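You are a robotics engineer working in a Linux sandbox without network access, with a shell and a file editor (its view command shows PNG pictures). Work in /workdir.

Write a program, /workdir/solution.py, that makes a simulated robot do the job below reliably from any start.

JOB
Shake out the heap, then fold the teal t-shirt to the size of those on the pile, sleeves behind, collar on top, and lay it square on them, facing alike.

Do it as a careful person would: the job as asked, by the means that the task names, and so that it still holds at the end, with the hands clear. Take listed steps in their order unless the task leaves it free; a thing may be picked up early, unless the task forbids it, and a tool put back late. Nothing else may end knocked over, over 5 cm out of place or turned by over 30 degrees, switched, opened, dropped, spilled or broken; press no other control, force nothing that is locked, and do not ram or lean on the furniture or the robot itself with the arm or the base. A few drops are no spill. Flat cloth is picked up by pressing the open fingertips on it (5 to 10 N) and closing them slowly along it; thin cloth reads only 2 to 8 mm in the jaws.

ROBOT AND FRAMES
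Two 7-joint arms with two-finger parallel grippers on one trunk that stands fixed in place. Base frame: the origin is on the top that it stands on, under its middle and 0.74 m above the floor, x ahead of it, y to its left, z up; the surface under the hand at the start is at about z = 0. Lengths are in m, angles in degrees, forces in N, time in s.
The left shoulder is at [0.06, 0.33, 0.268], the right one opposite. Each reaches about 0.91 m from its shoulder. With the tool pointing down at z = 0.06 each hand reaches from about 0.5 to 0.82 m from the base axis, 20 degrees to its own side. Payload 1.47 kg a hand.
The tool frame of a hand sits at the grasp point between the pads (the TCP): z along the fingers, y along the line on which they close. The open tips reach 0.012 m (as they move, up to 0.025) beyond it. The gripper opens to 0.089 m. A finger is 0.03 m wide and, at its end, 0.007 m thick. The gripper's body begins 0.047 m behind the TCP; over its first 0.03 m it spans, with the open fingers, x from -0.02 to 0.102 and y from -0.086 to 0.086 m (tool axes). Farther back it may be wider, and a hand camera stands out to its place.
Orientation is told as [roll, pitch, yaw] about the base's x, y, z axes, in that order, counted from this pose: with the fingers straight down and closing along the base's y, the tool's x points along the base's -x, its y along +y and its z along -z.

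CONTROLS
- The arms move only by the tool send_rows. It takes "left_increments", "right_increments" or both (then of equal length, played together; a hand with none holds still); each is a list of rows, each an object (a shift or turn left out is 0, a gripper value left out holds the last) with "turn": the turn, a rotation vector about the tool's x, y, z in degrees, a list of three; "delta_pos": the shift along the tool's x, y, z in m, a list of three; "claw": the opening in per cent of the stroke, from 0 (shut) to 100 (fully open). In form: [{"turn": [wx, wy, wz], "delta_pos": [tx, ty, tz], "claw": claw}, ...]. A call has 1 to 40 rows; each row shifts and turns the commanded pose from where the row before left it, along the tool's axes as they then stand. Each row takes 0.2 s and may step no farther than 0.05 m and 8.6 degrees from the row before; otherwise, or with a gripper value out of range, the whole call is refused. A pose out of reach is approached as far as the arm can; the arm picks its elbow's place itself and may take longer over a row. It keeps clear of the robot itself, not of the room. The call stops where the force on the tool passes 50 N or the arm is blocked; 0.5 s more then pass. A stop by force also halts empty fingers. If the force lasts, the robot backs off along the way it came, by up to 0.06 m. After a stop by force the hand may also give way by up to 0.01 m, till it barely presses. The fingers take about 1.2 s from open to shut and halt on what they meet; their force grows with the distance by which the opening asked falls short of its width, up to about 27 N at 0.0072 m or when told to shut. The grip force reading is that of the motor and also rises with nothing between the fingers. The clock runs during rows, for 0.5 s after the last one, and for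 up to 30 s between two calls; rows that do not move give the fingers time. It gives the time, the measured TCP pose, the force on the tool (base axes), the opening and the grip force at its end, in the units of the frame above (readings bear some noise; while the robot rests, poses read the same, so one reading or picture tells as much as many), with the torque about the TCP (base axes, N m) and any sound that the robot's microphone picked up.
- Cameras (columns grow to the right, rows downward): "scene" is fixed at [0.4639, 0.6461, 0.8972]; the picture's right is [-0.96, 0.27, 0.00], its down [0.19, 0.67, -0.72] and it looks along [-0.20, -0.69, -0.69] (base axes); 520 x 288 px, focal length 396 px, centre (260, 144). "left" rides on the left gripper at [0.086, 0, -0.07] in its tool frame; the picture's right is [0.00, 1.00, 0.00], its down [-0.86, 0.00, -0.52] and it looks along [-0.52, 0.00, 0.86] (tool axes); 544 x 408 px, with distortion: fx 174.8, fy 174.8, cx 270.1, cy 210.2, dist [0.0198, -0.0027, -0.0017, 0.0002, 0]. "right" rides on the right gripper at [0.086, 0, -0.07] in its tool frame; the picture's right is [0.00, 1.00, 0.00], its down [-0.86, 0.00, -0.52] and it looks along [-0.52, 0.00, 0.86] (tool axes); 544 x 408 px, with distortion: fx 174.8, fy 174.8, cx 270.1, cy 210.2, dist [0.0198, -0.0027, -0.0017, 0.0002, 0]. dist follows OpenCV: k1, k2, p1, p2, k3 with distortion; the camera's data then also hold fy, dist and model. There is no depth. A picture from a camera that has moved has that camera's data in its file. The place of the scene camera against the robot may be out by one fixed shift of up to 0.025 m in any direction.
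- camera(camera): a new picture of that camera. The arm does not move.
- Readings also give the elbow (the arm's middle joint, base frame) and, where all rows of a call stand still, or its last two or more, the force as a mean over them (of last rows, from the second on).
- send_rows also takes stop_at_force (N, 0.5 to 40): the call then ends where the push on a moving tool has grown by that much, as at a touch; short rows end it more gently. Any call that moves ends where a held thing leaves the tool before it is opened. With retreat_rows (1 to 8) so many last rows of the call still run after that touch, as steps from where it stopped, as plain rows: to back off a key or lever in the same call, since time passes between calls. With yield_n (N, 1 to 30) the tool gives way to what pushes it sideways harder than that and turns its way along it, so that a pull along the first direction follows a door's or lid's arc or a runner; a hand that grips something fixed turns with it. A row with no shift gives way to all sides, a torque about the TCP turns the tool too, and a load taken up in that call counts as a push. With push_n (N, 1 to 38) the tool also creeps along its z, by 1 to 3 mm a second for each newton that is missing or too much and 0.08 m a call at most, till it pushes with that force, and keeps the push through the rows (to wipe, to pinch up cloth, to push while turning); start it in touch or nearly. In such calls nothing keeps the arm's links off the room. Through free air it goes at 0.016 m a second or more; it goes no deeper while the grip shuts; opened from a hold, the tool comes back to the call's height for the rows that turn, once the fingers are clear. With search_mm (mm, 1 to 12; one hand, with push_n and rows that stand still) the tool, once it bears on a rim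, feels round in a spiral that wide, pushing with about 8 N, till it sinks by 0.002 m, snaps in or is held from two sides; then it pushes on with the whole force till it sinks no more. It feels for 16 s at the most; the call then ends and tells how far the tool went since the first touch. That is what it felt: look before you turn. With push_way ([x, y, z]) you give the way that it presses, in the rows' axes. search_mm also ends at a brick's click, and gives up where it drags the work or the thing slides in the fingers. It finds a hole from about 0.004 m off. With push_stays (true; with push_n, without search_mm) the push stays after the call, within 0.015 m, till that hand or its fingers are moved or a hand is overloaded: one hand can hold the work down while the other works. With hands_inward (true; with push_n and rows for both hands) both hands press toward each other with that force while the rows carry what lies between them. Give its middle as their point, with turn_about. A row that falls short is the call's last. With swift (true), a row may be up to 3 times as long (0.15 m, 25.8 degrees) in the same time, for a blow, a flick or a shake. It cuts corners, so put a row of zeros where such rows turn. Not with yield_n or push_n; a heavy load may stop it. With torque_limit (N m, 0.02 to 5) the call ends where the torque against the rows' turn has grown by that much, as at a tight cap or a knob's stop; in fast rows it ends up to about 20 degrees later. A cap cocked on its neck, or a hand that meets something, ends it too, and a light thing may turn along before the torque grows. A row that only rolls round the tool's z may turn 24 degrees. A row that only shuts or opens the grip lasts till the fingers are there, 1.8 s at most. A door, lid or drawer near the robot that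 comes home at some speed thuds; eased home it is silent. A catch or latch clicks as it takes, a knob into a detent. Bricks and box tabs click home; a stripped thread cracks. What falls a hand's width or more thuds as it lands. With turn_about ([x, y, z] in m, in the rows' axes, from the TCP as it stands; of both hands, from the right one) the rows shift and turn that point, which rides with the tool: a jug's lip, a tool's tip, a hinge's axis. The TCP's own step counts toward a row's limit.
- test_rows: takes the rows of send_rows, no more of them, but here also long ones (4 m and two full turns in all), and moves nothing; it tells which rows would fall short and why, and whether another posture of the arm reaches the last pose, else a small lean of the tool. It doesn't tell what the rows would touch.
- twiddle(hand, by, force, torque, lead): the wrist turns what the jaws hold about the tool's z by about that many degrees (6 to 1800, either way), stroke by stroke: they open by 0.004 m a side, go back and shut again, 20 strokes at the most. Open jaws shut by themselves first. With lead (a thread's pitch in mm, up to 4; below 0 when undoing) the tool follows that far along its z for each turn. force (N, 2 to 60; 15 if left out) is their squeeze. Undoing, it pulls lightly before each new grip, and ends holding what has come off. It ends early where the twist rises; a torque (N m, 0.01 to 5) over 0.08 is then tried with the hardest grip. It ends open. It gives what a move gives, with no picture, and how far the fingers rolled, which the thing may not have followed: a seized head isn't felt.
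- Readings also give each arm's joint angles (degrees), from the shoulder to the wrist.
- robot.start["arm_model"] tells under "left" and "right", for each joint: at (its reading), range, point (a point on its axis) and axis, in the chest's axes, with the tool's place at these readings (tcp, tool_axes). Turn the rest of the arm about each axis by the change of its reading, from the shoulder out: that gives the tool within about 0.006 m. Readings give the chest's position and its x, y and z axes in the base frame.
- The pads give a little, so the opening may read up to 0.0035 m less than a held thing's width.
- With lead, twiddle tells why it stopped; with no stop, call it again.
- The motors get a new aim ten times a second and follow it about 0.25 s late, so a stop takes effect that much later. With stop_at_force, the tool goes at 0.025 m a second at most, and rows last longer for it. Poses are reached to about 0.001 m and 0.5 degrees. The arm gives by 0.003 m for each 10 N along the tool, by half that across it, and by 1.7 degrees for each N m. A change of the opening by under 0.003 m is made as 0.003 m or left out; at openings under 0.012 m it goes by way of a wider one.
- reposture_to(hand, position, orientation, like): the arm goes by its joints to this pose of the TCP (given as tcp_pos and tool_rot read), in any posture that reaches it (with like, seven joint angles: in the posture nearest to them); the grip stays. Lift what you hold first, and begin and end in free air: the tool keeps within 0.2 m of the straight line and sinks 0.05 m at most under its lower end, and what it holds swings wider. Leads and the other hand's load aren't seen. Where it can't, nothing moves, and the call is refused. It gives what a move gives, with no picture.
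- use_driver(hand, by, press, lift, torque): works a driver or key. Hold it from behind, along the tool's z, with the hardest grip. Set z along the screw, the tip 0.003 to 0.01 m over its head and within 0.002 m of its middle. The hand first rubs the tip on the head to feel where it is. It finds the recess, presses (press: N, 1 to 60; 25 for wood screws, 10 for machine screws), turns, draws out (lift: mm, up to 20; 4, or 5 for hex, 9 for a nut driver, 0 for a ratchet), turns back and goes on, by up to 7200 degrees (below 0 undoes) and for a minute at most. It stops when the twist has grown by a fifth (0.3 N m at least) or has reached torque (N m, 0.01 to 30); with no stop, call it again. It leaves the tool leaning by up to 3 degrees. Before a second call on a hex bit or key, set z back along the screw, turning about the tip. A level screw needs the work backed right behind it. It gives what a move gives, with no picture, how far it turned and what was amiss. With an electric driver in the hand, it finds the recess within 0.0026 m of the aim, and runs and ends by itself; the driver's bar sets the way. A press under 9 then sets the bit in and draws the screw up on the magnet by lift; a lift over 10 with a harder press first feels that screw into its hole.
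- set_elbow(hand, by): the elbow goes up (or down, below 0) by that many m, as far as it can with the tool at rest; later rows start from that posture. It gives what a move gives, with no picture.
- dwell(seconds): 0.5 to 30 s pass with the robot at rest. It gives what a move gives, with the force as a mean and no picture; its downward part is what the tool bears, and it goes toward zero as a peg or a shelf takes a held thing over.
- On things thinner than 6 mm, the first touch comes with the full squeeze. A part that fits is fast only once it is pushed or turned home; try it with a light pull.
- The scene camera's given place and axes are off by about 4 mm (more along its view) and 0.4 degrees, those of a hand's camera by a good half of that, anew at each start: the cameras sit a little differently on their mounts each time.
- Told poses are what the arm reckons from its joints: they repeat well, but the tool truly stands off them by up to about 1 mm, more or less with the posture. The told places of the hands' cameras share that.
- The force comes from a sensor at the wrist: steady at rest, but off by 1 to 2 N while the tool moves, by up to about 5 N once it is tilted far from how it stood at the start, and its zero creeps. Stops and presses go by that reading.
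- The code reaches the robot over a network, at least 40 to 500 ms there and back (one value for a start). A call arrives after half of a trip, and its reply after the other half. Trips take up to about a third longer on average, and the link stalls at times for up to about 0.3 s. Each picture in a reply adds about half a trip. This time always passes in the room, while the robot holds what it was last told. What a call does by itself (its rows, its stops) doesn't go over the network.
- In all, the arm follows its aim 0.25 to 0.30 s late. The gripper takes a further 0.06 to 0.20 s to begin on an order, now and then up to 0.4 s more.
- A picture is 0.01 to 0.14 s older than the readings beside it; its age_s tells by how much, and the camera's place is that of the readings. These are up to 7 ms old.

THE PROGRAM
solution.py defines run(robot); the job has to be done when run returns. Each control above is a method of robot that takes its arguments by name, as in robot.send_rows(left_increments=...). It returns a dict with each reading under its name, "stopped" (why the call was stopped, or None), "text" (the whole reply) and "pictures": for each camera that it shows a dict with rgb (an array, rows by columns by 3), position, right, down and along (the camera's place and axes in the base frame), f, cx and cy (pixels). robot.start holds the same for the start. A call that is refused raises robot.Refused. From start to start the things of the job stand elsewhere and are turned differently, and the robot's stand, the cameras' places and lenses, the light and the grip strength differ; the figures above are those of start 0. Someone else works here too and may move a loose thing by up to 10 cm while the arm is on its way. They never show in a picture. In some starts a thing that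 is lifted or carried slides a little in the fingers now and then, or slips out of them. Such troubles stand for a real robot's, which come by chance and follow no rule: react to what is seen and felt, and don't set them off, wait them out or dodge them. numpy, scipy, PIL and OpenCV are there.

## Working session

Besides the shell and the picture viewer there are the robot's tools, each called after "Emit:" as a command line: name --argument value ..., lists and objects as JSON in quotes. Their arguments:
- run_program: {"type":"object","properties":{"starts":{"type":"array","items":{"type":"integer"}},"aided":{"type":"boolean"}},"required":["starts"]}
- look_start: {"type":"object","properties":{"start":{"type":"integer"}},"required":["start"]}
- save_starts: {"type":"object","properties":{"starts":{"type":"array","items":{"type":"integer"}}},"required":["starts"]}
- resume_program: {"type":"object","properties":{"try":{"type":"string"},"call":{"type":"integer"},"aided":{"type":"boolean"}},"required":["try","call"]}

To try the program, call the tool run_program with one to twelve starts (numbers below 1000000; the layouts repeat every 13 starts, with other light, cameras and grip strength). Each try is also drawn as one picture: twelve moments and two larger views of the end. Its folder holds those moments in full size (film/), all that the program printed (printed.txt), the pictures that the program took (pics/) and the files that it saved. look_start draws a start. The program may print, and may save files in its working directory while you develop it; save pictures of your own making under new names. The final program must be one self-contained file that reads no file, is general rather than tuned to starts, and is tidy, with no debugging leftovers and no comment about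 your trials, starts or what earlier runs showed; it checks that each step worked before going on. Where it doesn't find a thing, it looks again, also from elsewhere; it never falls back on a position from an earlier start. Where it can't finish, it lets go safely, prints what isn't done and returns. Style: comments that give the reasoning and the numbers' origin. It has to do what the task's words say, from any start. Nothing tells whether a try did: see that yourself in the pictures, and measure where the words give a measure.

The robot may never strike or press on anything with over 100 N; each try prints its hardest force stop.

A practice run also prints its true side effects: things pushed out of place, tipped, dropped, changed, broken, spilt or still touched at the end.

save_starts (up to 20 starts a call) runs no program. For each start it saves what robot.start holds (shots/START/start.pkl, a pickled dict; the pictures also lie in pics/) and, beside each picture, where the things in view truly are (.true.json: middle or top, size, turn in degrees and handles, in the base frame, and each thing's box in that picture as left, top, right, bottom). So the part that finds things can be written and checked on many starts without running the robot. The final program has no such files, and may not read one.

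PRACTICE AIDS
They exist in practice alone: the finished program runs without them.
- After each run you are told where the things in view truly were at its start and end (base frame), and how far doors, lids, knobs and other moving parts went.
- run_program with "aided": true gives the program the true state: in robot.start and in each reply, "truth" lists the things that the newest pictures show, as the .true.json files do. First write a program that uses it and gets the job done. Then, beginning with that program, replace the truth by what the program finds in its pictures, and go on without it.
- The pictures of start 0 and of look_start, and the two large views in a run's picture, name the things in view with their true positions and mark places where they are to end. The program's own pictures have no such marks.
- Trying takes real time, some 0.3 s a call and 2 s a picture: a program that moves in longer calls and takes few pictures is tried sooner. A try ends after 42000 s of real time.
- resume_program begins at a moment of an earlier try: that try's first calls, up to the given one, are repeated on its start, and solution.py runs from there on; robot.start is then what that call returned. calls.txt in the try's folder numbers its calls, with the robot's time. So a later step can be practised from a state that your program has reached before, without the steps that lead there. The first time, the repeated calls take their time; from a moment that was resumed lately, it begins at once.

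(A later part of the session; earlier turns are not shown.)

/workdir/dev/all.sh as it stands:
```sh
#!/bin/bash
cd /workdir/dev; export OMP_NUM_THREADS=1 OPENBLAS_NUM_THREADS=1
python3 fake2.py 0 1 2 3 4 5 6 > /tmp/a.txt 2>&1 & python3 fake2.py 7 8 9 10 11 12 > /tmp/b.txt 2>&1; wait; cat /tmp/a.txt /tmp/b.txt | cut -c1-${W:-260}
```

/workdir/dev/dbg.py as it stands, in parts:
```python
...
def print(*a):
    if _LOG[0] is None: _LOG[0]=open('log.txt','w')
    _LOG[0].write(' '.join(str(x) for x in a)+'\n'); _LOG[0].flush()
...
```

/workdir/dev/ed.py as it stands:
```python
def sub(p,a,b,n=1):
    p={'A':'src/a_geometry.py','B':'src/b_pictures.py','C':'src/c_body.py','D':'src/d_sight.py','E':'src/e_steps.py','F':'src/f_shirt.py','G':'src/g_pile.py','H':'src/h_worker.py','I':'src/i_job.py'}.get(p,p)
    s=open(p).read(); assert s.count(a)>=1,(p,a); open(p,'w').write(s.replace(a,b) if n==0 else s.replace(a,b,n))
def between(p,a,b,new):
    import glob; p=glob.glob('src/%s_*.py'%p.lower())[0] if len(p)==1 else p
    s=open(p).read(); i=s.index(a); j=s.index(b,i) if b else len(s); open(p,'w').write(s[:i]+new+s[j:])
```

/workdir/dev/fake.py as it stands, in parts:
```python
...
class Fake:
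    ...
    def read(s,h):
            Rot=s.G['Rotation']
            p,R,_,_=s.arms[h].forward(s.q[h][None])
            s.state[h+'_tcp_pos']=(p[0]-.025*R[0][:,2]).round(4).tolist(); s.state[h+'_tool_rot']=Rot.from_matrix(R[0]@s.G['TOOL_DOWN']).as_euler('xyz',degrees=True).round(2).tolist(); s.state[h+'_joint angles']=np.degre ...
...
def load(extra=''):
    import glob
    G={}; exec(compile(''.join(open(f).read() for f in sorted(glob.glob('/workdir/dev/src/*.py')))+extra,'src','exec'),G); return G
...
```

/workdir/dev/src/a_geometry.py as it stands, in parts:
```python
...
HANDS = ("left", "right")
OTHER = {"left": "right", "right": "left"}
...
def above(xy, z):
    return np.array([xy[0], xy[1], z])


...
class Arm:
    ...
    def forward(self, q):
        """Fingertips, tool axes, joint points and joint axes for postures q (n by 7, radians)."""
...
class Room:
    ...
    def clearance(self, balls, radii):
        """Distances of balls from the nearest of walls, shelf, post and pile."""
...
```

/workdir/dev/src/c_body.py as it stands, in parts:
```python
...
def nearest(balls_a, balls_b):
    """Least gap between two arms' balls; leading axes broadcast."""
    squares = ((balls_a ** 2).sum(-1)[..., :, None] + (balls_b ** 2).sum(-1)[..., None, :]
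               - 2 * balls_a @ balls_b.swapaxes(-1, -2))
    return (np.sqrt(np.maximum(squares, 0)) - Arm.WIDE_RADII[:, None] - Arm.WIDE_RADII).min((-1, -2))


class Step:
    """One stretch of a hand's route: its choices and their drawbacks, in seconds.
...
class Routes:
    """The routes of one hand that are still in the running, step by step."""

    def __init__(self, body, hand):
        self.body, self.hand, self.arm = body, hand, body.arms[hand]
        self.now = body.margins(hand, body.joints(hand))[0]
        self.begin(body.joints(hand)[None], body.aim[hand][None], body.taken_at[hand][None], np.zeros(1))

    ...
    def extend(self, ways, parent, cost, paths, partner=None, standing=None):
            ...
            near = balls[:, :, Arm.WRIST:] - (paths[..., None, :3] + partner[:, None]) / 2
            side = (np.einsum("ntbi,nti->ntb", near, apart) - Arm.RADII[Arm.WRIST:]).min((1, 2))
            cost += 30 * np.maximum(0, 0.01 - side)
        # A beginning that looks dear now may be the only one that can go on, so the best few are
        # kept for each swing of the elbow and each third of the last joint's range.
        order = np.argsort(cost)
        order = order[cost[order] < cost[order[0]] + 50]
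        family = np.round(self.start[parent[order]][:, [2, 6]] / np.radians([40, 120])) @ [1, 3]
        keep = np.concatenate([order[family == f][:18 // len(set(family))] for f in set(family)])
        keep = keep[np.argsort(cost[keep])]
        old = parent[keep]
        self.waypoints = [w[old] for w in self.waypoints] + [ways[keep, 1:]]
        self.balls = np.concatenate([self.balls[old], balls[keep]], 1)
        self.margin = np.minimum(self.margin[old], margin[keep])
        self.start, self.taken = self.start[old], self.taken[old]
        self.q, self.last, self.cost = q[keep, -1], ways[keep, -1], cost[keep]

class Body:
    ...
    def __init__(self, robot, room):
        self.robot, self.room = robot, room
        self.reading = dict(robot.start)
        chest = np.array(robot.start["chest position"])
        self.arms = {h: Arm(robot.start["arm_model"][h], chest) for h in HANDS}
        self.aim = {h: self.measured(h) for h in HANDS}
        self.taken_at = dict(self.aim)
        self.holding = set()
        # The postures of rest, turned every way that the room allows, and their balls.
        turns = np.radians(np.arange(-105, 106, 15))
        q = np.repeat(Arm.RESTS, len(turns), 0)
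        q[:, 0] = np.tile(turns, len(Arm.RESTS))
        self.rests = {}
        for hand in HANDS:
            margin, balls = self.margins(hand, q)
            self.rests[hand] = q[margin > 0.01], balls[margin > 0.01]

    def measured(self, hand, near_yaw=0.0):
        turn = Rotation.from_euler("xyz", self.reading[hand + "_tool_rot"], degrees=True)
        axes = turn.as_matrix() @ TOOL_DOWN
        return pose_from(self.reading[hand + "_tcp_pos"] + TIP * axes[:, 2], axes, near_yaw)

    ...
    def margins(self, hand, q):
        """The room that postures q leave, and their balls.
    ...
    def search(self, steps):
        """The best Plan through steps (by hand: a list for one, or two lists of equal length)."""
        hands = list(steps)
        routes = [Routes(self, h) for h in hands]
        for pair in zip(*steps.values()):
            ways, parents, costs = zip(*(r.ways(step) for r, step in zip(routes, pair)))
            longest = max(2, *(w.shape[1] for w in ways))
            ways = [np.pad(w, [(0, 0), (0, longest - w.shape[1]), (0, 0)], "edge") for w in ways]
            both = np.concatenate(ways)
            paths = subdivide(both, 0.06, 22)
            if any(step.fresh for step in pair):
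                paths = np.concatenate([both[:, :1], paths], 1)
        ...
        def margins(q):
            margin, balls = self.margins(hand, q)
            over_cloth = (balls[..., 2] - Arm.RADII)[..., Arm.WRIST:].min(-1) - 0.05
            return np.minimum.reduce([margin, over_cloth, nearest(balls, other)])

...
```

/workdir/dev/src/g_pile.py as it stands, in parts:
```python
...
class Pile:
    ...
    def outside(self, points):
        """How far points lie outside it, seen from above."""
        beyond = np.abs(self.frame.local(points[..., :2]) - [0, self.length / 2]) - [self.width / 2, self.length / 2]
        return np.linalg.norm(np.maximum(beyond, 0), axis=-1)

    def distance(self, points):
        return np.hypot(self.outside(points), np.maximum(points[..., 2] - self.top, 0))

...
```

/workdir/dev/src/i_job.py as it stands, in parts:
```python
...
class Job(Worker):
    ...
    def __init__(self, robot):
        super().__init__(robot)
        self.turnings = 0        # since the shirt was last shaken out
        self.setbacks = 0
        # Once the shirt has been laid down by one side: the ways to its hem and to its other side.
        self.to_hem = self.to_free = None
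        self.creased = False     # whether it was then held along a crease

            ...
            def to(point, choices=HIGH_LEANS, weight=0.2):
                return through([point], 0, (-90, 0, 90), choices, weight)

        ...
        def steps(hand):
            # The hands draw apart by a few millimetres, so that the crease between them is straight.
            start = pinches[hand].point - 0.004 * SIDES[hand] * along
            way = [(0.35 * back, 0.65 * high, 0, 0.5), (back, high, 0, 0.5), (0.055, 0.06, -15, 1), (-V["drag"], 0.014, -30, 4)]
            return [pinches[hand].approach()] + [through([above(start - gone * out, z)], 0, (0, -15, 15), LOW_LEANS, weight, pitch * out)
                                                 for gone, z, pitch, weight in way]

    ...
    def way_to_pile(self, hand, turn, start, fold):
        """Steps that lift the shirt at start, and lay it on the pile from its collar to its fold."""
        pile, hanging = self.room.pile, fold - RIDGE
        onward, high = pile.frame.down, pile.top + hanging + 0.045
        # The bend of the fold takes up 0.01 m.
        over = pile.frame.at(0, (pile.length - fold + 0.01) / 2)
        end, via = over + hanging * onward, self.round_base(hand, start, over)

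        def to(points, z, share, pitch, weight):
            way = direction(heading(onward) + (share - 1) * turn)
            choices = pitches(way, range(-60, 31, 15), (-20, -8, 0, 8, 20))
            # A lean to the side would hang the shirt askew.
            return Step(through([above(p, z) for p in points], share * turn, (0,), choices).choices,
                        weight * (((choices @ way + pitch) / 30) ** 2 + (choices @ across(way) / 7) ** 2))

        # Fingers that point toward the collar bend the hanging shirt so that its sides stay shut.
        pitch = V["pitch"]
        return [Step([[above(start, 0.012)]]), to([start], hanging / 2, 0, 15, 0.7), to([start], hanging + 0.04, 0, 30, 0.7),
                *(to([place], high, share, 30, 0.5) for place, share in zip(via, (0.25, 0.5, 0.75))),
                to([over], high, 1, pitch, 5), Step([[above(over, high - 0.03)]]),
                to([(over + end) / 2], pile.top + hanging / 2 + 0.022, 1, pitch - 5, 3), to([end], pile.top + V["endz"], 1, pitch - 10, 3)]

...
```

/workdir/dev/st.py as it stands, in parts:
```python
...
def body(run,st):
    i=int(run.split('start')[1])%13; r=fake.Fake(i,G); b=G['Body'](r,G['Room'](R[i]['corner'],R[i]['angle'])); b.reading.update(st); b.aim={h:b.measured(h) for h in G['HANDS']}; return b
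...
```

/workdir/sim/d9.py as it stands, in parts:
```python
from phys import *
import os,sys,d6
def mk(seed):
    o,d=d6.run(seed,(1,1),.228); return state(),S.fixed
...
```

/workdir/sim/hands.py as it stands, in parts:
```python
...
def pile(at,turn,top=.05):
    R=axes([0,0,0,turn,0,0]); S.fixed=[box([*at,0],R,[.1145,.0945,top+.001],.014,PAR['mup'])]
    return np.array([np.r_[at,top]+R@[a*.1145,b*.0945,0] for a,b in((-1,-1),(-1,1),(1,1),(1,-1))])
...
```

```bash
cd /workdir/dev; cat why.py; M=1 VERB=1 python3 fake2.py 5 | grep -A12 "ridge gaps" | cut -c1-200;  M=1 VERB=1 python3 fake2.py 5 | grep -B1 -A4 "WHY" | tail -22| cut -c1-200
```

```text
def why(b,plan):
    legs=plan.legs; hands=list(legs[0]); ways={h:b.aim[h][None] for h in hands}
    for h in plan.starts: ways[h]=legs[0][h][-1:].copy(); ways[h][0,2]=max(CLEAR,ways[h][0,2])
    for leg in legs:
        n=len(next(iter(leg.values()))); ways={h:np.vstack([w,leg[h] if h in leg else w[[-1]*n]]) for h,w in ways.items()}
    paths=subdivide(np.array(list(ways.values())),0.04,12); B={}; out=[]
    for h,p in zip(hands,paths):
        arm=b.arms[h]; q,nim=arm.follow(plan.starts.get(h,b.joints(h)),p[None]); q=q[0]; balls=B[h]=arm.balls(q); room=b.room; R=Arm.RADII
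        depth,z=room.depth(balls),balls[...,2]; o,be=depth-room.SHELF_DEPTH,room.SHELF_HEIGHT-z-np.maximum(.04-.27*depth,0)
        T={'wall':depth-R,'side':1.2-room.run(balls)-R,'shelf':np.where((o>0)&(be>0),np.hypot(o,be),np.maximum(o,be))-R,
           'post':np.min([from_segment(balls,a,c)-r for a,c,r in room.POST],0)-R,'table':(z-R+.01)[:,:-1],
           'lim':.002*(np.degrees(np.minimum(q-arm.limits[:,0],arm.limits[:,1]-q))-4),'elbow':.002*(np.degrees(q[:,3:4])-34),
           'own':(from_segment(balls,[*arm.base,0],[*arm.base,.3])-.07-R)[:,Arm.WRIST:],'other':from_segment(balls,[*b.arms[OTHER[h]].base,0],[*b.arms[OTHER[h]].base,.3])-.065-R,
           'nimble':nim[0][:,None]-.015,'short':.03-10*np.linalg.norm(arm.forward(q)[0]-p[:,:3],axis=1)[:,None]}
        for k,t in T.items():
            if t.min()<0.008:
                i,j=np.unravel_index(t.argmin(),t.shape); out.append(f"{h} {k}[{j}] {t.min():.3f} at {i}/{len(p)} d{room.depth(p[i]):.2f} r{room.run(p[i]):.2f} z{p[i,2]:.2f} yaw{p[i,3]:.0f} lean{p[i,4:].round()} q{np.degrees(q[i]).round().astype(int).tolist()}")
    for h in HANDS:
        if h not in B: B[h]=b.balls(h)+(0 if h in b.holding else 9)
    n=nearest(B['left'],B['right'])
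    if n.min()<0.008: out.append(f'arms {n.min():.3f} at {n.argmin()}/{len(n)}')
    return out
_search=Body.search
def _s(self,steps):
    r=_search(self,steps)
    if r[1]<0.002: print('  WHY',round(float(r[1]),3),'\n      '.join(why(self,r)))
    return r
Body.search=_s
_jw=Body.joint_way
def _j(self,hand,start,goal,other):
    r=_jw(self,hand,start,goal,other)
    if r is None:
        m,b=self.margins(hand,np.linspace(start,goal,9))
        print('  WHY noway',hand,np.degrees(start).round(),np.degrees(goal).round(),(m*1000).round(),(((b[...,2]-Arm.RADII)[...,Arm.WRIST:].min(-1)-.05)*1000).round(),(nearest(b,other)*1000).round())
    return r
Body.joint_way=_j
    ridge gaps=[4.0] tilts=[0]
[118] t=167.9 real=15 | R (0.167 0.492 0.037) F[0.0, 0.0, 0.0] g22.0
[119] t=169.3 real=15 | R (0.167 0.492 0.175) F[0.0, 0.0, 0.0] g22.0
[120] t=170.1 real=15 | R (0.167 0.492 0.175) F[0.0, 0.0, 0.0] g40.0
  WHY -0.085 
    plan what=carrying the folded shirt margin=-0.085 cost=203.674 cpu 16
    plan what=carrying the folded shirt margin=0.002 cost=185.575 cpu 17
[121] t=174.3 real=16 repost | R (0.173 0.492 0.115) F[0.0, 0.0, 0.0] g40.0
[122] t=175.1 real=16 | R (0.173 0.492 0.115) F[0.0, 0.0, 0.0] g89.0
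    hump 
[123] t=176.1 real=16 | R (0.173 0.492 0.029) F[0.0, 0.0, 0.0] g89.0
[124] t=181.7 real=16 | R (0.172 0.536 0.041) F[0.0, 0.0, 0.0] g4.0
    gathered gap=4.000
--
    pile pile=mid [ 0.182 -0.108] w0.188 l0.222 top0.053 yaw-100.9
  WHY -0.028 arms -0.028 at 2/3
    plan what=raising a ridge margin=-0.028 cost=144.726 cpu 15
  WHY -0.008 left nimble[0] -0.011 at 2/3 d0.22 r0.47 z0.00 yaw-12 lean[12. -2.] q[51, -8, -49, 170, -47, 6, -144]
      arms -0.008 at 0/3
    plan what=raising a ridge margin=-0.008 cost=129.455 cpu 15
  WHY -0.033 left nimble[0] -0.006 at 2/3 d0.11 r0.47 z0.00 yaw168 lean[12. -2.] q[14, 9, 0, 152, -3, 8, 4]
      arms -0.033 at 0/3
    plan what=raising a ridge margin=-0.033 cost=155.857 cpu 15
  WHY -0.01 left nimble[0] -0.012 at 2/3 d0.23 r0.47 z0.00 yaw-12 lean[12. -2.] q[48, -10, -48, 171, -53, 6, -140]
      arms -0.010 at 0/3
    plan what=raising a ridge margin=-0.010 cost=132.440 cpu 15
    plan what=raising a ridge margin=0.030 cost=0.844 cpu 15
[112] t=156.0 real=15 repost | R (0.246 0.729 0.182) F[0.0, 0.0, 0.0] g40.0
--
[120] t=170.1 real=15 | R (0.167 0.492 0.175) F[0.0, 0.0, 0.0] g40.0
  WHY -0.085 
    plan what=carrying the folded shirt margin=-0.085 cost=203.674 cpu 16
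    plan what=carrying the folded shirt margin=0.002 cost=185.575 cpu 16
[121] t=174.3 real=15 repost | R (0.173 0.492 0.115) F[0.0, 0.0, 0.0] g40.0
[122] t=175.1 real=15 | R (0.173 0.492 0.115) F[0.0, 0.0, 0.0] g89.0
```

```bash
cd /workdir/dev; python3 - <<'E'
s=open('why.py').read()
s=s.replace("    for h in HANDS:\n        if h not in B","    if len(hands)==1:\n        q,bl=b.rests[OTHER[hands[0]]]; m=nearest(B[hands[0]][:,None],bl); k=m.min(0).argmax()\n        if m.min(0).max()<.008: out.append('idle %.3f n%d q%s at %d'%(m.min(0).max(),len(q),np.degrees(q[k]).round(),m[:,k].argmin()))\n    for h in HANDS:\n        if h not in B")
s=s.replace("'nimble':nim","'pile':(room.pile.distance(balls)-R) if room.pile else np.ones((len(q),1)),'nimble':nim")
s=s.replace("if r[1]<0.002:","import os\n    if r[1]<float(os.environ.get('WHY',0.002)):")
open('why.py','w').write(s)
E
for a in "1 5" "-1 5" "-1 11" "1 2" "1 9" "-1 0" "-1 2"; do set -- $a; echo "== M=$1 layout $2"; WHY=0.008 M=$1 VERB=1 python3 fake2.py $2 | sed -n '/ridge gaps/,/hump/p' | grep -v '^\[' | cut -c1-150; done
```

```text
== M=1 layout 5
    ridge gaps=[4.0] tilts=[0]
  WHY -0.085 idle -0.086 n1 q[ 75.   0.   0. 120.   0.  60.   0.] at 20
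    plan what=carrying the folded shirt margin=-0.085 cost=203.674 cpu 15
  WHY 0.002 right side[1] 0.002 at 30/31 d0.36 r0.86 z0.08 yaw82 lean[-35. -26.] q[123, 18, -67, 135, 25, 84, 135]
    plan what=carrying the folded shirt margin=0.002 cost=185.575 cpu 16
    hump 
== M=-1 layout 5
    ridge gaps=[4.0] tilts=[0]
  WHY -0.085 idle -0.086 n1 q[ 75.   0.   0. 120.   0.  60.   0.] at 23
    plan what=carrying the folded shirt margin=-0.085 cost=213.518 cpu 14
  WHY -0.075 left lim[6] 0.005 at 42/50 d0.20 r0.86 z0.25 yaw-463 lean[ 43. -15.] q[86, -10, -9, 132, -58, 47, -168]
      left nimble[0] 0.004 at 2/50 d0.17 r0.45 z0.00 yaw-192 lean[-6.  1.] q[53, 8, -40, 147, 10, 33, -8]
      idle -0.074 n1 q[ 75.   0.   0. 120.   0.  60.   0.] at 42
    plan what=carrying the folded shirt margin=-0.075 cost=210.864 cpu 15
  WHY -0.041 right side[4] -0.039 at 27/35 d0.20 r0.86 z0.25 yaw83 lean[ 57. -24.] q[125, -34, -31, 151, -62, 106, -148]
      right shelf[7] -0.003 at 26/35 d0.20 r0.82 z0.25 yaw75 lean[ 56. -25.] q[125, -25, -35, 144, -62, 100, -143]
      right post[14] -0.002 at 31/35 d0.28 r0.86 z0.15 yaw83 lean[ 59. -12.] q[134, -23, -29, 160, -57, 90, -124]
      right elbow[0] 0.001 at 4/35 d0.17 r0.40 z0.01 yaw-12 lean[ 6. -1.] q[73, 76, -36, 34, 30, 74, -113]
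      right nimble[0] 0.006 at 34/35 d0.36 r0.86 z0.08 yaw82 lean[45. -2.] q[139, -19, -29, 164, -53, 70, -112]
      right short[0] -0.022 at 5/35 d0.17 r0.40 z0.04 yaw-12 lean[4. 7.] q[79, 61, -35, 59, 36, 61, -122]
    plan what=carrying the folded shirt margin=-0.041 cost=608.423 cpu 15
== M=-1 layout 11
    ridge gaps=[4.0, 4.0] tilts=[0, 36]
  WHY -0.026 right shelf[7] 0.002 at 13/38 d0.18 r0.41 z0.23 yaw-177 lean[  9. -52.] q[65, 11, 2, 108, -27, 107, 67]
      right lim[1] -0.027 at 37/38 d0.38 r0.90 z0.08 yaw-96 lean[-29.  11.] q[21, -126, -66, 154, -71, 162, -82]
      right nimble[0] -0.002 at 37/38 d0.38 r0.90 z0.08 yaw-96 lean[-29.  11.] q[21, -126, -66, 154, -71, 162, -82]
    plan what=carrying the folded shirt margin=-0.026 cost=201.204 cpu 14
  WHY -0.005 right shelf[7] -0.006 at 15/54 d0.17 r0.38 z0.22 yaw-41 lean[  9. -38.] q[69, 4, -4, 113, -23, 95, -70]
      right nimble[0] 0.005 at 2/54 d0.17 r0.37 z0.00 yaw-11 lean[0. 0.] q[48, 7, 0, 148, 0, 25, -122]
    plan what=carrying the folded shirt margin=-0.005 cost=130.409 cpu 14
== M=1 layout 2
    ridge gaps=[4.0, 4.0] tilts=[-12, -36]
  WHY 0.002 right lim[1] -0.002 at 32/33 d0.39 r0.92 z0.08 yaw93 lean[15.  1.] q[-30, -113, -76, 171, -69, 103, 52]
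      right nimble[0] -0.001 at 32/33 d0.39 r0.92 z0.08 yaw93 lean[15.  1.] q[-30, -113, -76, 171, -69, 103, 52]
    plan what=carrying the folded shirt margin=0.002 cost=24.840 cpu 13
    hump 
== M=1 layout 9
    ridge gaps=[4.0, 4.0] tilts=[-36, 0]
    plan what=carrying the folded shirt margin=0.010 cost=71.747 cpu 14
  WHY 0.003 right lim[3] 0.003 at 28/29 d0.28 r0.83 z0.08 yaw113 lean[0. 0.] q[-7, -48, -21, 176, -20, 52, 58]
      right nimble[0] -0.002 at 28/29 d0.28 r0.83 z0.08 yaw113 lean[0. 0.] q[-7, -48, -21, 176, -20, 52, 58]
    plan what=carrying the folded shirt margin=0.003 cost=22.579 cpu 14
    hump 
== M=-1 layout 0
    ridge gaps=[4.0, 4.0] tilts=[0, 24]
  WHY 0.003 right shelf[7] -0.012 at 15/41 d0.19 r0.53 z0.25 yaw-168 lean[ -7. -53.] q[17, 4, 41, 114, -23, 113, 48]
      right lim[1] 0.002 at 40/41 d0.45 r0.96 z0.07 yaw-112 lean[0. 0.] q[-36, -111, -70, 163, -76, 116, -122]
      right nimble[0] 0.005 at 2/41 d0.17 r0.40 z0.00 yaw-190 lean[0. 0.] q[7, 12, 37, 144, -16, 27, 68]
    plan what=carrying the folded shirt margin=0.003 cost=46.310 cpu 13
  WHY 0.004 right shelf[7] 0.004 at 15/58 d0.18 r0.42 z0.22 yaw-39 lean[  7. -36.] q[67, 4, -5, 112, -22, 94, -75]
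    plan what=carrying the folded shirt margin=0.004 cost=18.812 cpu 14
  WHY noway right [ 65. -21.   2. 150. -31.  49. -83.] [  46.   -4.    0.  142.    0.   42. -124.] [40. 38. 36. 32. 26. 20. 15. 10.  8.] [103.  94.  8
    hump 
== M=-1 layout 2
    ridge gaps=[4.0, 4.0] tilts=[36, 0]
  WHY 0.004 right lim[1] 0.005 at 36/37 d0.39 r0.92 z0.08 yaw-87 lean[0. 0.] q[-7, -109, -67, 169, -71, 113, -110]
      right nimble[0] 0.000 at 36/37 d0.39 r0.92 z0.08 yaw-87 lean[0. 0.] q[-7, -109, -67, 169, -71, 113, -110]
    plan what=carrying the folded shirt margin=0.004 cost=35.301 cpu 13
  WHY 0.003 right lim[3] 0.003 at 50/53 d0.34 r0.92 z0.13 yaw-267 lean[35.  2.] q[-57, -68, -52, 176, -14, 59, 10]
      right nimble[0] -0.002 at 51/53 d0.37 r0.92 z0.10 yaw-267 lean[40.  2.] q[-61, -63, -65, 175, -18, 58, -1]
    plan what=carrying the folded shirt margin=0.003 cost=22.545 cpu 13
    hump 
```

```bash
cd /workdir/dev; cat > t31.py <<'E'
import fake,pickle,numpy as np
R=pickle.load(open('rooms.pkl','rb')); G=fake.load('')
Arm=G['Arm']; Arm.RESTS=np.radians([[0,-55,0,160,0,75,0],[0,-60,0,155,0,85,0],[0, -40, 0, 158, 0, 62, 0], [0, -20, 0, 145, 0, 55, 0], [0, 0, 0, 120, 0, 60, 0]])
for i in (5,1,7,0):
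    room=G['Room'](R[i]['corner'],R[i]['angle']); b=G['Body'](fake.Fake(i,G),room)
    if i==5: print((b.arms['right'].forward(Arm.RESTS)[0]-[.06,-.33,0]).round(3))
    q=np.degrees(b.rests['right'][0]).round().astype(int); print(i,{k:q[q[:,1]==k,0].tolist() for k in set(q[:,1].tolist())})
E
python3 t31.py
```

```text
[[ 0.217 -0.     0.193]
 [ 0.196 -0.     0.235]
 [ 0.266 -0.     0.162]
 [ 0.35  -0.     0.156]
 [ 0.464 -0.     0.185]]
5 {0: [75]}
1 {0: [45, 60, 75], -60: [0], -55: [0], -20: [0], -40: [0]}
7 {-40: [0], -55: [0], -60: [0], 0: [45, 60, 75]}
0 {0: [75], -60: [-105, -90, -75, -60, -45, -30, -15, 0, 15, 30, 45, 60, 75, 90, 105], -55: [-105, -90, -75, -60, -45, -30, -15, 0, 15, 30, 45, 60, 75, 90], -20: [-105, -90, -75, -60, -45, 30, 45, 60, 75], -40: [-105, -90, -75, -60, -45, -30, -15, 0, 15, 30, 45, 60, 75, 90]}
```

```bash
cd /workdir/dev; cat > t31.py <<'E'
import fake,pickle,numpy as np
R=pickle.load(open('rooms.pkl','rb')); G=fake.load('')
Arm=G['Arm']; RS=np.radians([[0,-55,0,160,0,75,0],[0, -40, 0, 158, 0, 62, 0], [0, -20, 0, 145, 0, 55, 0], [0, 0, 0, 120, 0, 60, 0],[0,-15,0,165,0,30,0],[0,-10,0,160,0,30,0],[0,-5,0,165,0,20,0]])
for i in (5,1):
    room=G['Room'](R[i]['corner'],R[i]['angle']); b=G['Body'](fake.Fake(i,G),room)
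    T=np.arange(-45,166,15); print(T)
    for r in RS:
        q=np.tile(r,(len(T),1)); q[:,0]=np.radians(T); m,bl=b.margins('right',q)
        print((b.arms['right'].forward(r[None])[0]-[.06,-.33,0]).round(2)[0],' '.join('%d/%d'%(a*1000,k) for a,k in zip(m,room.clearance(bl,Arm.RADII)[:,1:].argmin(1)+1)))
E
python3 t31.py
```

```text
[-45 -30 -15   0  15  30  45  60  75  90 105 120 135 150 165]
[ 0.22 -0.    0.19] -89/22 -47/12 -14/12 -52/6 -99/6 -136/6 -161/6 -172/6 -172/5 -167/5 -149/5 -118/5 -76/5 -27/5 -15/1
[ 0.27 -0.    0.16] -116/22 -63/12 -17/12 -40/6 -71/6 -95/6 -109/6 -113/6 -110/5 -107/5 -94/5 -72/5 -43/5 -19/2 -15/1
[ 0.35 -0.    0.16] -161/22 -89/12 -74/22 -65/22 -27/22 -30/6 -34/4 -38/4 -37/4 -30/4 -59/17 -29/14 -12/2 -12/1 -15/1
[ 0.46 -0.    0.18] -223/22 -162/22 -188/22 -177/22 -129/22 -47/22 -15/7 4/7 28/6 6/1 -8/13 -32/12 -5/1 -12/1 -15/1
[ 0.29 -0.    0.03] -128/22 -70/12 -18/12 -14/6 -15/6 -13/6 -18/4 -20/4 -18/4 -28/21 -29/23 -6/20 -8/2 -12/1 -15/1
[ 0.32 -0.    0.04] -142/22 -78/12 -39/22 -31/22 -4/6 0/4 -2/4 -2/4 -1/21 -54/21 -53/20 -22/20 -5/1 -12/1 -15/1
[ 0.29 -0.   -0.  ] -130/22 -71/12 -18/12 -9/22 7/6 13/4 13/4 16/4 9/19 -39/19 -48/23 -4/18 -5/1 -12/1 -15/1
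[-45 -30 -15   0  15  30  45  60  75  90 105 120 135 150 165]
[ 0.22 -0.    0.19] -117/22 -56/22 -17/12 16/12 -27/6 -74/6 -110/6 -134/6 -143/6 -143/5 -138/5 -119/5 -87/5 -45/5 4/5
[ 0.27 -0.    0.16] -153/22 -82/22 -32/12 14/12 -13/6 -45/6 -68/6 -81/6 -84/6 -82/5 -78/5 -64/5 -42/5 -12/5 9/2
[ 0.35 -0.    0.16] -215/22 -127/22 -56/12 11/12 7/6 0/6 -2/6 -6/4 -10/4 -8/4 -59/17 -29/14 18/2 15/2 12/1
[ 0.46 -0.    0.19] -298/22 -187/22 -89/12 -78/22 -64/22 -13/22 39/8 59/4 64/4 6/4 -8/13 -32/12 1/11 22/1 12/1
[ 0.29 -0.    0.04] -170/22 -94/22 -38/12 13/12 13/6 12/6 14/4 9/4 3/21 -28/21 -29/23 -6/20 23/2 19/2 12/1
[ 0.32 -0.    0.04] -189/22 -108/22 -46/12 12/12 19/6 24/6 28/4 25/4 -1/21 -54/21 -53/20 -22/20 28/2 22/1 12/1
[ 0.29 -0.   -0.  ] -173/22 -96/22 -39/12 13/12 24/6 24/6 24/4 24/4 9/19 -39/19 -48/23 -4/18 24/1 22/1 12/1
```

```bash
cd /workdir/dev; python3 - <<'E'
from ed import *
between('C','        # The postures of rest, turned every way','    def measured','''        self.rests = {h: self.possible_rests(h) for h in HANDS}

    def possible_rests(self, hand):
        """The postures of rest, turned every way that the room allows, and their balls.

        An arm in a corner has few of them, so variations make up the number."""
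        turns = np.radians(np.arange(-105, 106, 15))
        plain = np.repeat(Arm.RESTS, len(turns), 0)
        plain[:, 0] = np.tile(turns, len(Arm.RESTS))
        varied = Arm.RESTS[0] + np.random.default_rng(0).normal(0, [0.7, 0.3, 0.5, 0.2, 0.3, 0.3, 0.7], (3000, 7))
        q = np.vstack([plain, varied])
        margin, balls = self.margins(hand, q)
        fit = (margin > 0.01) & (balls[:, -1, 2] > 0.15)
        fit[len(plain):] &= np.cumsum(fit)[len(plain):] <= 24
        return q[fit], balls[fit]

''')
E
for a in "1 5" "-1 5" "1 1" "-1 1" "1 7" "-1 7"; do set -- $a; END=1 SITE=1 M=$1 python3 fake2.py $2 | cut -c1-200; done;  M=1 VERB=1 python3 fake2.py 5 | sed -n '/ridge gaps/,/hump/p' | cut -c1-150
```

```text
5 ok t 203.9 rep 48 cpu 18 rais:-28/144 rais:-8/129 rais:-33/155 rais:-10/132 rais:30/0 carr:8/9 carr:2/185
     ["['left',-89,6,[-15,-6],[-30,-6],[-30,-6],[-30,-6],[-30,-6],[-45,-7],[-45,-7],[-45,-7],[-30,-6]]"]
5 ok t 198.9 rep 43 cpu 17 rais:-8/129 rais:-28/144 rais:-10/132 rais:-33/155 rais:30/0 carr:25/17 carr:17/17 carr:-41/608
     ["['left',91,-6,[-15,6],[-30,6],[-30,6],[-30,6],[-15,6],[-30,6],[-30,6],[-15,6],[0,6]]"]
1 ok t 192.0 rep 39 cpu 14 rais:11/19 carr:14/15 carr:21/55
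     ["['left',-66,6,[-15,-6],[-30,-6],[-30,-6],[-30,-6],[-30,-6],[-45,-7],[-45,-7],[-45,-7],[-30,-6]]"]
1 ok t 200.8 rep 39 cpu 15 rais:-42/165 rais:9/19 carr:23/18 carr:10/29 carr:-766/1047
     ["['left',-246,-6,[-15,6],[-30,6],[0,6],[-15,6],[-30,6],[-45,7],[-45,7],[-30,6],[-15,6]]"]
7 ok t 199.1 rep 47 cpu 16 rais:-25/142 rais:-8/130 rais:-28/153 rais:-10/132 rais:30/1 carr:20/12 carr:2/26
     ["['left',-63,6,[-30,-6],[-30,-6],[-30,-6],[-30,-6],[-30,-6],[-45,-7],[-45,-7],[-30,-6],[-15,-6]]"]
7 ok t 198.7 rep 46 cpu 17 rais:-8/129 rais:-25/143 rais:-10/132 rais:-28/153 rais:30/1 carr:16/23 carr:12/27 carr:5/40
     ["['left',117,-6,[-15,6],[-15,6],[-30,6],[-15,6],[-15,6],[-30,6],[-30,6],[-15,6],[0,6]]"]
    ridge gaps=[4.0] tilts=[0]
[118] t=167.9 real=16 | R (0.167 0.492 0.037) F[0.0, 0.0, 0.0] g22.0
[119] t=169.3 real=16 | R (0.167 0.492 0.175) F[0.0, 0.0, 0.0] g22.0
[120] t=170.1 real=16 | R (0.167 0.492 0.175) F[0.0, 0.0, 0.0] g40.0
    plan what=carrying the folded shirt margin=0.008 cost=9.803 cpu 17
    plan what=carrying the folded shirt margin=0.002 cost=185.575 cpu 17
  WHY noway left [-19. -47.   0. 150.   8.  65. -33.] [ 18.  -7.   0. 144.   1.  49.   5.] [54. 56. 58. 59. 61. 62. 58. 51. 48.] [211. 195. 177. 158. 
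[121] t=171.9 real=17 repost | R (0.448 0.712 0.087) F[0.0, 0.0, 0.0] g40.0
[122] t=173.8 real=17 repost | R (0.196 0.971 0.104) F[0.0, 0.0, 0.0] g40.0
[123] t=175.1 real=17 repost | R (0.107 1.072 0.284) F[0.0, 0.0, 0.0] g40.0
[124] t=176.6 real=17 repost | L (0.165 0.492 0.115) F[0.0, 0.0, 0.0] g40.0
[125] t=177.4 real=17 | L (0.165 0.492 0.115) F[0.0, 0.0, 0.0] g89.0
    hump 
```

```bash
cd /workdir/dev; python3 - <<'E'
from ed import *
sub('I','''        return [Step([[above(start, 0.012)]]), to([start], hanging / 2, 0, 15, 0.7), to([start], hanging + 0.04, 0, 30, 0.7),
                *(to([place], high, share, 30, 0.5) for place, share in zip(via, (0.25, 0.5, 0.75))),''',
'''        return [Step([[above(start, 0.012)]]), to([start], hanging / 2, 0, 15, 0.7), to([start], hanging + 0.035, 0, 30, 0.7),
                *(to([place], high - pile.top * (pile.outside(place) > 0.16), share, 30, 0.5)
                  for place, share in zip(via, (0.25, 0.5, 0.75))),''')
sub('C','order[family == f][:18 // len(set(family))]','order[family == f][:self.number // len(set(family))]')
sub('C','''    def __init__(self, body, hand):
        self.body, self.hand, self.arm = body, hand, body.arms[hand]''','''    def __init__(self, body, hand, number):
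        self.body, self.hand, self.arm, self.number = body, hand, body.arms[hand], number''')
sub('C','routes = [Routes(self, h) for h in hands]','routes = [Routes(self, h, 48 if len(steps[h]) > 9 else 18) for h in hands]')
E
for m in 1 -1; do echo M=$m; M=$m END=1 SITE=1 W=200 ./all.sh | sed 's/rais:-[0-9]*\/[0-9]* //g' | paste - - | tr -s ' ' ; done
```

```text
M=1
0 ok t 195.0 rep 39 cpu 14 rais:9/11 carr:8/18	 ["['right',-103,0,[0,0],[-15,0],[0,0],[0,0],[-15,0],[-45,0],[-45,0],[-30,0],[-30,0]]"]
1 ok t 192.0 rep 39 cpu 15 rais:11/19 carr:14/15 carr:21/55	 ["['left',-66,6,[-15,-6],[-30,-6],[-30,-6],[-30,-6],[-30,-6],[-45,-7],[-45,-7],[-45,-7],[-30,-6]]"]
2 ok t 187.4 rep 33 cpu 13 rais:18/15 carr:13/17	 ["['right',-88,6,[0,-6],[-15,-6],[-15,-6],[-15,-6],[-15,-6],[-30,-6],[-30,-6],[-30,-6],[-30,-6]]"]
3 ok t 188.2 rep 39 cpu 14 rais:10/11 carr:10/16	 ["['right',-92,0,[0,0],[-15,0],[-15,0],[0,0],[-15,0],[-30,0],[-30,0],[-30,0],[-30,0]]"]
4 ok t 203.0 rep 43 cpu 14 rais:9/11 carr:6/20	 ["['right',-67,0,[0,0],[-15,0],[0,0],[0,0],[-15,-8],[-45,0],[-45,0],[-30,0],[-30,0]]"]
5 ok t 203.9 rep 48 cpu 19 rais:30/0 carr:8/9 carr:2/168	 ["['left',-89,6,[-15,-6],[-30,-6],[-30,-6],[-30,-6],[-30,-6],[-45,-7],[-45,-7],[-45,-7],[-30,-6]]"]
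6 ok t 192.7 rep 41 cpu 15 rais:10/11 carr:24/16	 ["['right',-100,0,[15,0],[-15,0],[-15,0],[-30,0],[-30,0],[-30,0],[-30,0],[-15,0],[0,0]]"]
7 ok t 199.3 rep 47 cpu 18 rais:30/1 carr:22/12 carr:2/21	 ["['left',-63,6,[-30,-6],[-30,-6],[-30,-6],[-30,-6],[-45,-7],[-45,-7],[-45,-7],[-30,-6],[-15,-6]]"]
8 ok t 177.8 rep 32 cpu 13 rais:30/1 carr:20/26 carr:6/31	 ["['right',-97,0,[0,0],[-15,0],[-15,0],[-15,0],[-15,0],[-30,0],[-30,0],[0,0],[15,0]]"]
9 ok t 189.7 rep 39 cpu 15 rais:9/10 carr:3/22 carr:10/71	 ["['right',-73,0,[0,0],[-15,0],[-15,0],[-15,0],[-15,0],[-30,0],[-30,0],[-15,0],[0,0]]"]
10 ok t 196.1 rep 40 cpu 17 rais:10/11 carr:20/17	 ["['right',-106,0,[0,0],[-15,0],[-15,0],[-30,0],[-30,0],[-30,0],[-30,0],[-15,0],[0,0]]"]
11 ok t 192.6 rep 38 cpu 14 rais:9/12 carr:3/25	 ["['right',-86,0,[0,0],[-15,0],[0,0],[0,0],[-15,0],[-30,0],[-30,0],[-30,0],[-30,0]]"]
12 ok t 191.2 rep 39 cpu 14 rais:10/10 carr:26/12	 ["['right',-60,6,[0,-6],[-15,-6],[-15,-6],[-15,-6],[-30,-6],[-45,-7],[-45,-7],[-30,-6],[-30,-6]]"]
M=-1
0 ok t 200.9 rep 42 cpu 16 rais:9/11 carr:3/19 carr:5/37	 ["['right',-282,0,[-30,0],[-45,-8],[15,-8],[-15,0],[0,0],[-45,0],[-45,0],[-45,0],[-30,0]]"]
1 ok t 200.8 rep 39 cpu 17 rais:9/19 carr:23/17 carr:3/32 carr:-766/1044	 ["['left',-246,-6,[-15,6],[-30,6],[-15,6],[-15,6],[-30,6],[-45,7],[-45,7],[-30,6],[-15,6]]"]
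2 ok t 196.8 rep 35 cpu 15 rais:9/14 carr:3/22 carr:14/28	 ["['right',-268,0,[-15,0],[-30,-8],[0,0],[-30,0],[-30,0],[-30,0],[-30,0],[-30,0],[-45,0]]"]
3 ok t 188.2 rep 37 cpu 15 rais:9/11 carr:13/16 carr:11/18	 ["['right',88,0,[0,0],[0,0],[-30,0],[-15,0],[0,0],[-30,0],[-30,0],[-15,0],[-15,0]]"]
4 ok t 204.8 rep 45 cpu 15 rais:10/11 carr:2/17	 ["['right',-247,0,[-30,0],[-45,-8],[15,-20],[-15,0],[-30,0],[-45,0],[-45,0],[-45,0],[-30,0]]"]
5 ok t 199.0 rep 43 cpu 18 rais:30/0 carr:5/16 carr:17/17 carr:-17/483	 ["['left',91,-6,[-15,6],[-15,6],[-30,6],[-15,6],[-15,6],[-30,6],[-30,6],[-30,6],[-15,6]]"]
6 ok t 187.0 rep 34 cpu 14 rais:10/11 carr:18/14 carr:14/18	 ["['right',80,0,[-15,0],[-15,0],[-30,0],[-30,0],[-30,0],[-45,0],[-45,0],[-30,0],[-15,0]]"]
7 ok t 198.7 rep 46 cpu 19 rais:30/1 carr:22/22 carr:12/27 carr:6/39	 ["['left',117,-6,[-15,6],[-15,6],[-30,6],[-15,6],[-15,6],[-30,6],[-30,6],[-15,6],[0,6]]"]
8 ok t 185.7 rep 35 cpu 14 rais:30/1 carr:20/19 carr:20/27 carr:9/35	 ["['right',83,0,[-15,0],[-15,0],[-30,0],[-45,0],[-30,0],[-30,0],[-30,0],[-15,0],[15,0]]"]
9 ok t 192.7 rep 39 cpu 17 rais:9/11 carr:14/16 carr:16/25 carr:3/102	 ["['right',107,0,[-15,0],[-30,0],[-30,0],[-45,0],[-15,0],[-30,0],[-30,0],[-15,0],[0,0]]"]
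10 ok t 191.6 rep 38 cpu 18 rais:10/11 carr:30/12 carr:20/19	 ["['right',74,0,[-15,0],[-15,0],[-30,0],[-30,0],[-30,0],[-30,0],[-30,0],[-15,0],[0,0]]"]
11 ok t 193.5 rep 38 cpu 16 rais:10/12 carr:2/39 carr:-45/597	 ["['right',95,0,[-30,0],[-45,0],[-60,0],[15,0],[0,0],[-15,0],[-15,0],[0,0],[0,0]]"]
12 ok t 190.0 rep 37 cpu 16 rais:9/11 carr:23/11 carr:9/18	 ["['right',120,0,[-15,0],[-15,0],[-30,0],[-30,0],[-15,0],[-45,0],[-45,0],[-30,0],[-30,0]]"]
```

```bash
cd /workdir/sim; cat phys.py e2.py d9.py; wc -l *.py | tail -40 | awk '{printf "%s:%s ",$2,$1}'
```

```text
from ops import *
import pickle
def sweep(T=1.6,gap=None,**hs):
    """physical pinch. name=(xy, yaw, opening, slide (-1..1 toward +s), slant)"""
    th=PAR['th']; new=[]
    for name,a in hs.items():
        xy,yaw,op,slide,slant=(*a,*(0,0,.034,0,0)[len(a):]); p=np.r_[xy[:2],.001,yaw,0,0]; R=axes(p); rows=[]; half=op/2+.003; nl=0
        for s in(-half,half):
            m=0
            for y in ((-.012,0,.012) if not slant else np.sign(slant)*np.array([.007,.012] if abs(slant)<.3 else [.011])):
                Ls=layers(p[:3]+R@[s,y,0]); m=max(m,len(Ls)); rows+=[(s,y,z-p[2],len(Ls)-1-k,t,*w) for k,(z,t,w) in enumerate(Ls)]
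            nl+=m
        r=np.array(rows).reshape(-1,8)
        h=S.hands[name]=dict(pose=p,mid=p,aim=p,loc=r[:,:3].copy(),tri=r[:,4].astype(int),w=r[:,5:],at=p[:3]+r[:,:3]@R.T,r=r,gap=op,op=op,end=gap or max(nl,4)*th*.8,slant=slant,nl=nl,fingers=.6)
        new.append((h,p,slide*op/2*np.r_[R[:,0],0,0,0]))
    for f in np.linspace(0,1,9)[1:]:
        for h,_,_ in new: h['loc'][:,2]=h['r'][:,2]*(1-f)+f*h['r'][:,3]*th; h['fz']=[h['loc'][h['r'][:,0]*s>0,2].max(initial=0)+.002 for s in(-1,1)]
        tick()
    for f in np.linspace(0,1,round(T/.02))[1:]:
        for h,p,sl in new:
            h['gap']=h['op']*(1-f)+f*h['end']; h['loc'][:,0]=np.sign(h['r'][:,0])*(h['gap']/2+.003); h['pose']=h['mid']=h['aim']=p+sl*f
        tick()
    wait(.1)
    for h,_,_ in new: grab(h)
BW=np.array([[4,1,1],[1,4,1],[1,1,4]])/6.
def grab(h):
    R=axes(h['pose']); P=np.einsum('kj,tji->tki',BW,state()[TRI]).reshape(-1,3); q=(P-h['pose'][:3])@R
    k=np.flatnonzero((np.abs(q[:,0])<h['gap']/2+.005)&(np.abs(q[:,1]-h['slant']*q[:,2])<.014*np.hypot(1,h['slant']))&(q[:,2]>.006)&(q[:,2]<.05))
    h.update(loc=q[k],tri=k//3,w=BW[k%3],at=P[k]); u=UV[TRI[k//3]].mean(1)[:,0]; h['caught']='%d/%d'%((u>.1).sum(),(u<-.1).sum())
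def ens2(seed):
    r=ens(seed); params(c=r.uniform(.0155,.0195),mut=r.uniform(.3,.6)); return r
KEEP=[False]
def lay(hang,lp=-45,mp_=-40,ep=-30,peel=0,o=None,drag=0,up=(-15,-30)):
    p=pos('R'); q=p[:2]-[peel*hang,0]
    move(.14,R=[(*(.7*p[:2]+.3*q),hang*.55,0,up[0],0),(*q,hang+.04,0,up[1],0),(*q,hang+.09,0,lp,0)]); wait(.6); S.fixed=[box([*q,0],np.eye(3),[1,1,.051],.014,PAR['mup'])]
    if o is not None: o.append(picture(size=(.32,.32),px=.0024,el=0,az=-90))
    move(.1,R=[(*q,hang+.06),(q[0]+hang/2,q[1],hang/2+.07,0,mp_,0),(q[0]+hang+drag,q[1],.07,0,ep,0)]); release()
    at=(X[:,:2].min(0)+X[:,:2].max(0))/2; d=judge(at,0); d['cx']=at[0]-q[0]-hang; d['cy']=at[1]-q[1]
    if o is not None: o.append(picture(at,(.32,.32),px=.0024,az=90,rect=pile(at,0),text=jtxt(d)))
    return d
def snap(o,text=''): o.append(picture(size=(.32,.42),px=.0024,az=90,text=text))
def table(f,C,n=12,name='m.png'):
    R=pmap(f,[(s,*c) for c in C for s in range(n)]); k=len(R[0][0])
    rows=[np.hstack([r[0][j] for r in R[n*i:n*i+n][:12]]) for i in range(len(C)) for j in range(k)]; cv2.imwrite('/workdir/dev/'+name,np.vstack(rows)[...,::-1])
    for i,c in enumerate(C): summary(c,[r[1] for r in R[n*i:n*i+n]])
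    return R
def letgo(name,op,T=1.0):
    h=S.hands[name]; wait(.2)
    for k in('loc','tri','w','at'): h[k]=h[k][:0]
    g=h['gap']
    for f in np.linspace(0,1,round(T/.02))[1:]: h['gap']=g+(op-g)*f; tick()
def regather(op,slide=0,lift=.02,shift=0):
    p=pos('R'); move(R=[(*p[:2],lift)]); letgo('R',op); move(.1,R=[(p[0]+shift,p[1],lift),(p[0]+shift,p[1],.004)]); wait(.2); del S.hands['R']
    sweep(R=((p[0]+shift,p[1]),0,op,slide,0))
def held():
    h=S.hands['R']; m=UV[TRI[h['tri']]].mean(1); b=np.abs(m[:,0])<.05
    return np.percentile(m[b,1],(2,98)) if b.any() else (0,0)
def lay2(fold,lp=-45,mp_=-40,ep=-30,o=None,up=(-15,-30),endz=.07,wipe=.0):
    p=pos('R'); q=p[:2]; hang=p[0]-X[:,0].min(); yc,yh=held()
    move(.14,R=[(*q,hang*.55,0,up[0],0),(*q,hang+.04,0,up[1],0),(*q,hang+.09,0,lp,0)]); wait(.6); S.fixed=[box([*q,0],np.eye(3),[1,1,.051],.014,PAR['mup'])]
    if o is not None: o.append(picture(size=(.32,.32),px=.0024,el=0,az=-90))
    move(.1,R=[(*q,hang+.06),(q[0]+hang/2,q[1],hang/2+.07,0,mp_,0),(q[0]+hang,q[1],endz,0,ep,0)])
    letgo('R',.03,.4); p=pos('R'); b=.06*np.array([-np.sin(np.radians(ep)),0,np.cos(np.radians(ep))])+[wipe,0,0]; move(.15,R=[p+b,p+b+[0,0,.06]]); release()
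    at=(X[:,:2].min(0)+X[:,:2].max(0))/2; d=judge(at,0); d['cx']=at[0]-q[0]-hang; d['cy']=at[1]-q[1]; d['yc']=yc; d['yh']=yh; d['hang']=hang
    if o is not None: o.append(picture(at,(.32,.32),px=.0024,az=90,rect=pile(at,0),text=jtxt(d)))
    return d
from phys import *
ST={k:pickle.load(open('strips%d.pkl'%k,'rb')) for k in(4,5,6)}
def two(x,y,op,slide,lift,dx=.05):
    sweep(L=((x,y+dx),0,op,slide,0),R=((x,y-dx),0,op,slide,0)); move(.1,**{n:[(*pos(n)[:2],lift)] for n in'LR'}); wait(.2); p=pos('R')
    for h in S.hands.values():
        for k in('loc','tri','w','at'): h[k]=h[k][:0]
    for f in np.linspace(0,1,25):
        for h in S.hands.values(): h['gap']=.008+.035*f
        tick()
    move(.2,**{n:[(*pos(n)[:2],.1)] for n in'LR'}); release(rest=.5); return p[0]
def run(seed,k,how,fold,slide=1,kw={}):
    r=ens2(seed%24); r=np.random.RandomState(seed); reset(ST[k][seed%24]); wait(.1); o=[]
    a,b,w,y,_=strip(); y+=r.normal(0,.003); fold+=r.normal(0,.003)
    if how[0]=='two': x=two(a+fold,y,*how[1:]); snap(o); sweep(R=((x,y),0,.088,slide,0))
    else: sweep(R=((a+fold-how[2],y),0,.088,how[1],0)); snap(o); regather(.088,slide,.02,how[2])
    h=S.hands['R']; snap(o,'%d %s w%.3f\n%d %d'%(h['nl'],h['caught'],w,*np.multiply(held(),1e3)))
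    d=lay2(fold,o=o,**kw); return o[1::2],d
LESS=dict(lp=-20,mp_=-15,ep=0,up=(0,-15)); NONE=dict(lp=0,mp_=0,ep=0,up=(0,0))
if __name__=='__main__': table(run,[(6,('two',.088,0,.01),.225),(6,('two',.088,0,.035),.225),(6,('one',1,.025),.225),(6,('one',-1,0),.225)],24)
from phys import *
import os,sys,d6
def mk(seed):
    o,d=d6.run(seed,(1,1),.228); return state(),S.fixed
if not os.path.exists('packets.pkl'): pickle.dump(pmap(mk,range(12)),open('packets.pkl','wb'))
PK=pickle.load(open('packets.pkl','rb'))
def hmap(at):
    z,t,m,R=zbuf(at,(.32,.32),.0024,az=90); im=cv2.applyColorMap(np.clip((z-.05)/.06*255,0,255).astype(np.uint8),cv2.COLORMAP_JET)[...,::-1].copy(); im[t<0]=255
    cv2.putText(im,'%d %d %d'%tuple(np.percentile(z[t>=0]-.05,(50,90,100))*1e3),(2,10),0,.35,(0,0,0)); return im
def cut(at,axis,off):
    im=np.full((60,133,3),255,np.uint8); P=state()-np.r_[at,.05]
    for t,T in enumerate(P[TRI]):
        s=T[:,axis]-off; q=[T[i]+(T[i-1]-T[i])*s[i]/(s[i]-s[i-1]) for i in range(3) if s[i]*s[i-1]<0]
        if len(q)==2: m=UV[TRI[t]].mean(0); cv2.line(im,*[(int(16*(66+p[1-axis]/.0018)),int(16*(54-p[2]/.0012))) for p in q],(0,160,0) if abs(m[0])>.165 else (200,0,0) if m[1]<.225 else (0,0,200),1,cv2.LINE_AA,4)
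    return im
def views():
    at=(X[:,:2].min(0)+X[:,:2].max(0))/2; return np.vstack([hmap(at),cut(at,1,0),cut(at,1,.06),cut(at,0,.06),cut(at,0,0),cut(at,0,-.06)])
if __name__=='__main__':
    o=[]
    for s in range(12): ens2(s); reset(PK[s][0]); o.append(views())
    cv2.imwrite('/workdir/dev/m.png',np.hstack(o)[...,::-1])
c1.py:12 c10.py:13 c2.py:6 c3.py:14 c4.py:9 c5.py:8 c6.py:10 c7.py:16 c8.py:10 c9.py:16 cloth.py:212 d1.py:10 d2.py:11 d3.py:15 d4.py:17 d5.py:15 d6.py:13 d7.py:22 d8.py:4 d9.py:21 e1.py:11 e2.py:19 hands.py:90 jit.py:138 ops.py:93 phys.py:66 tj.py:12 total:883 
```

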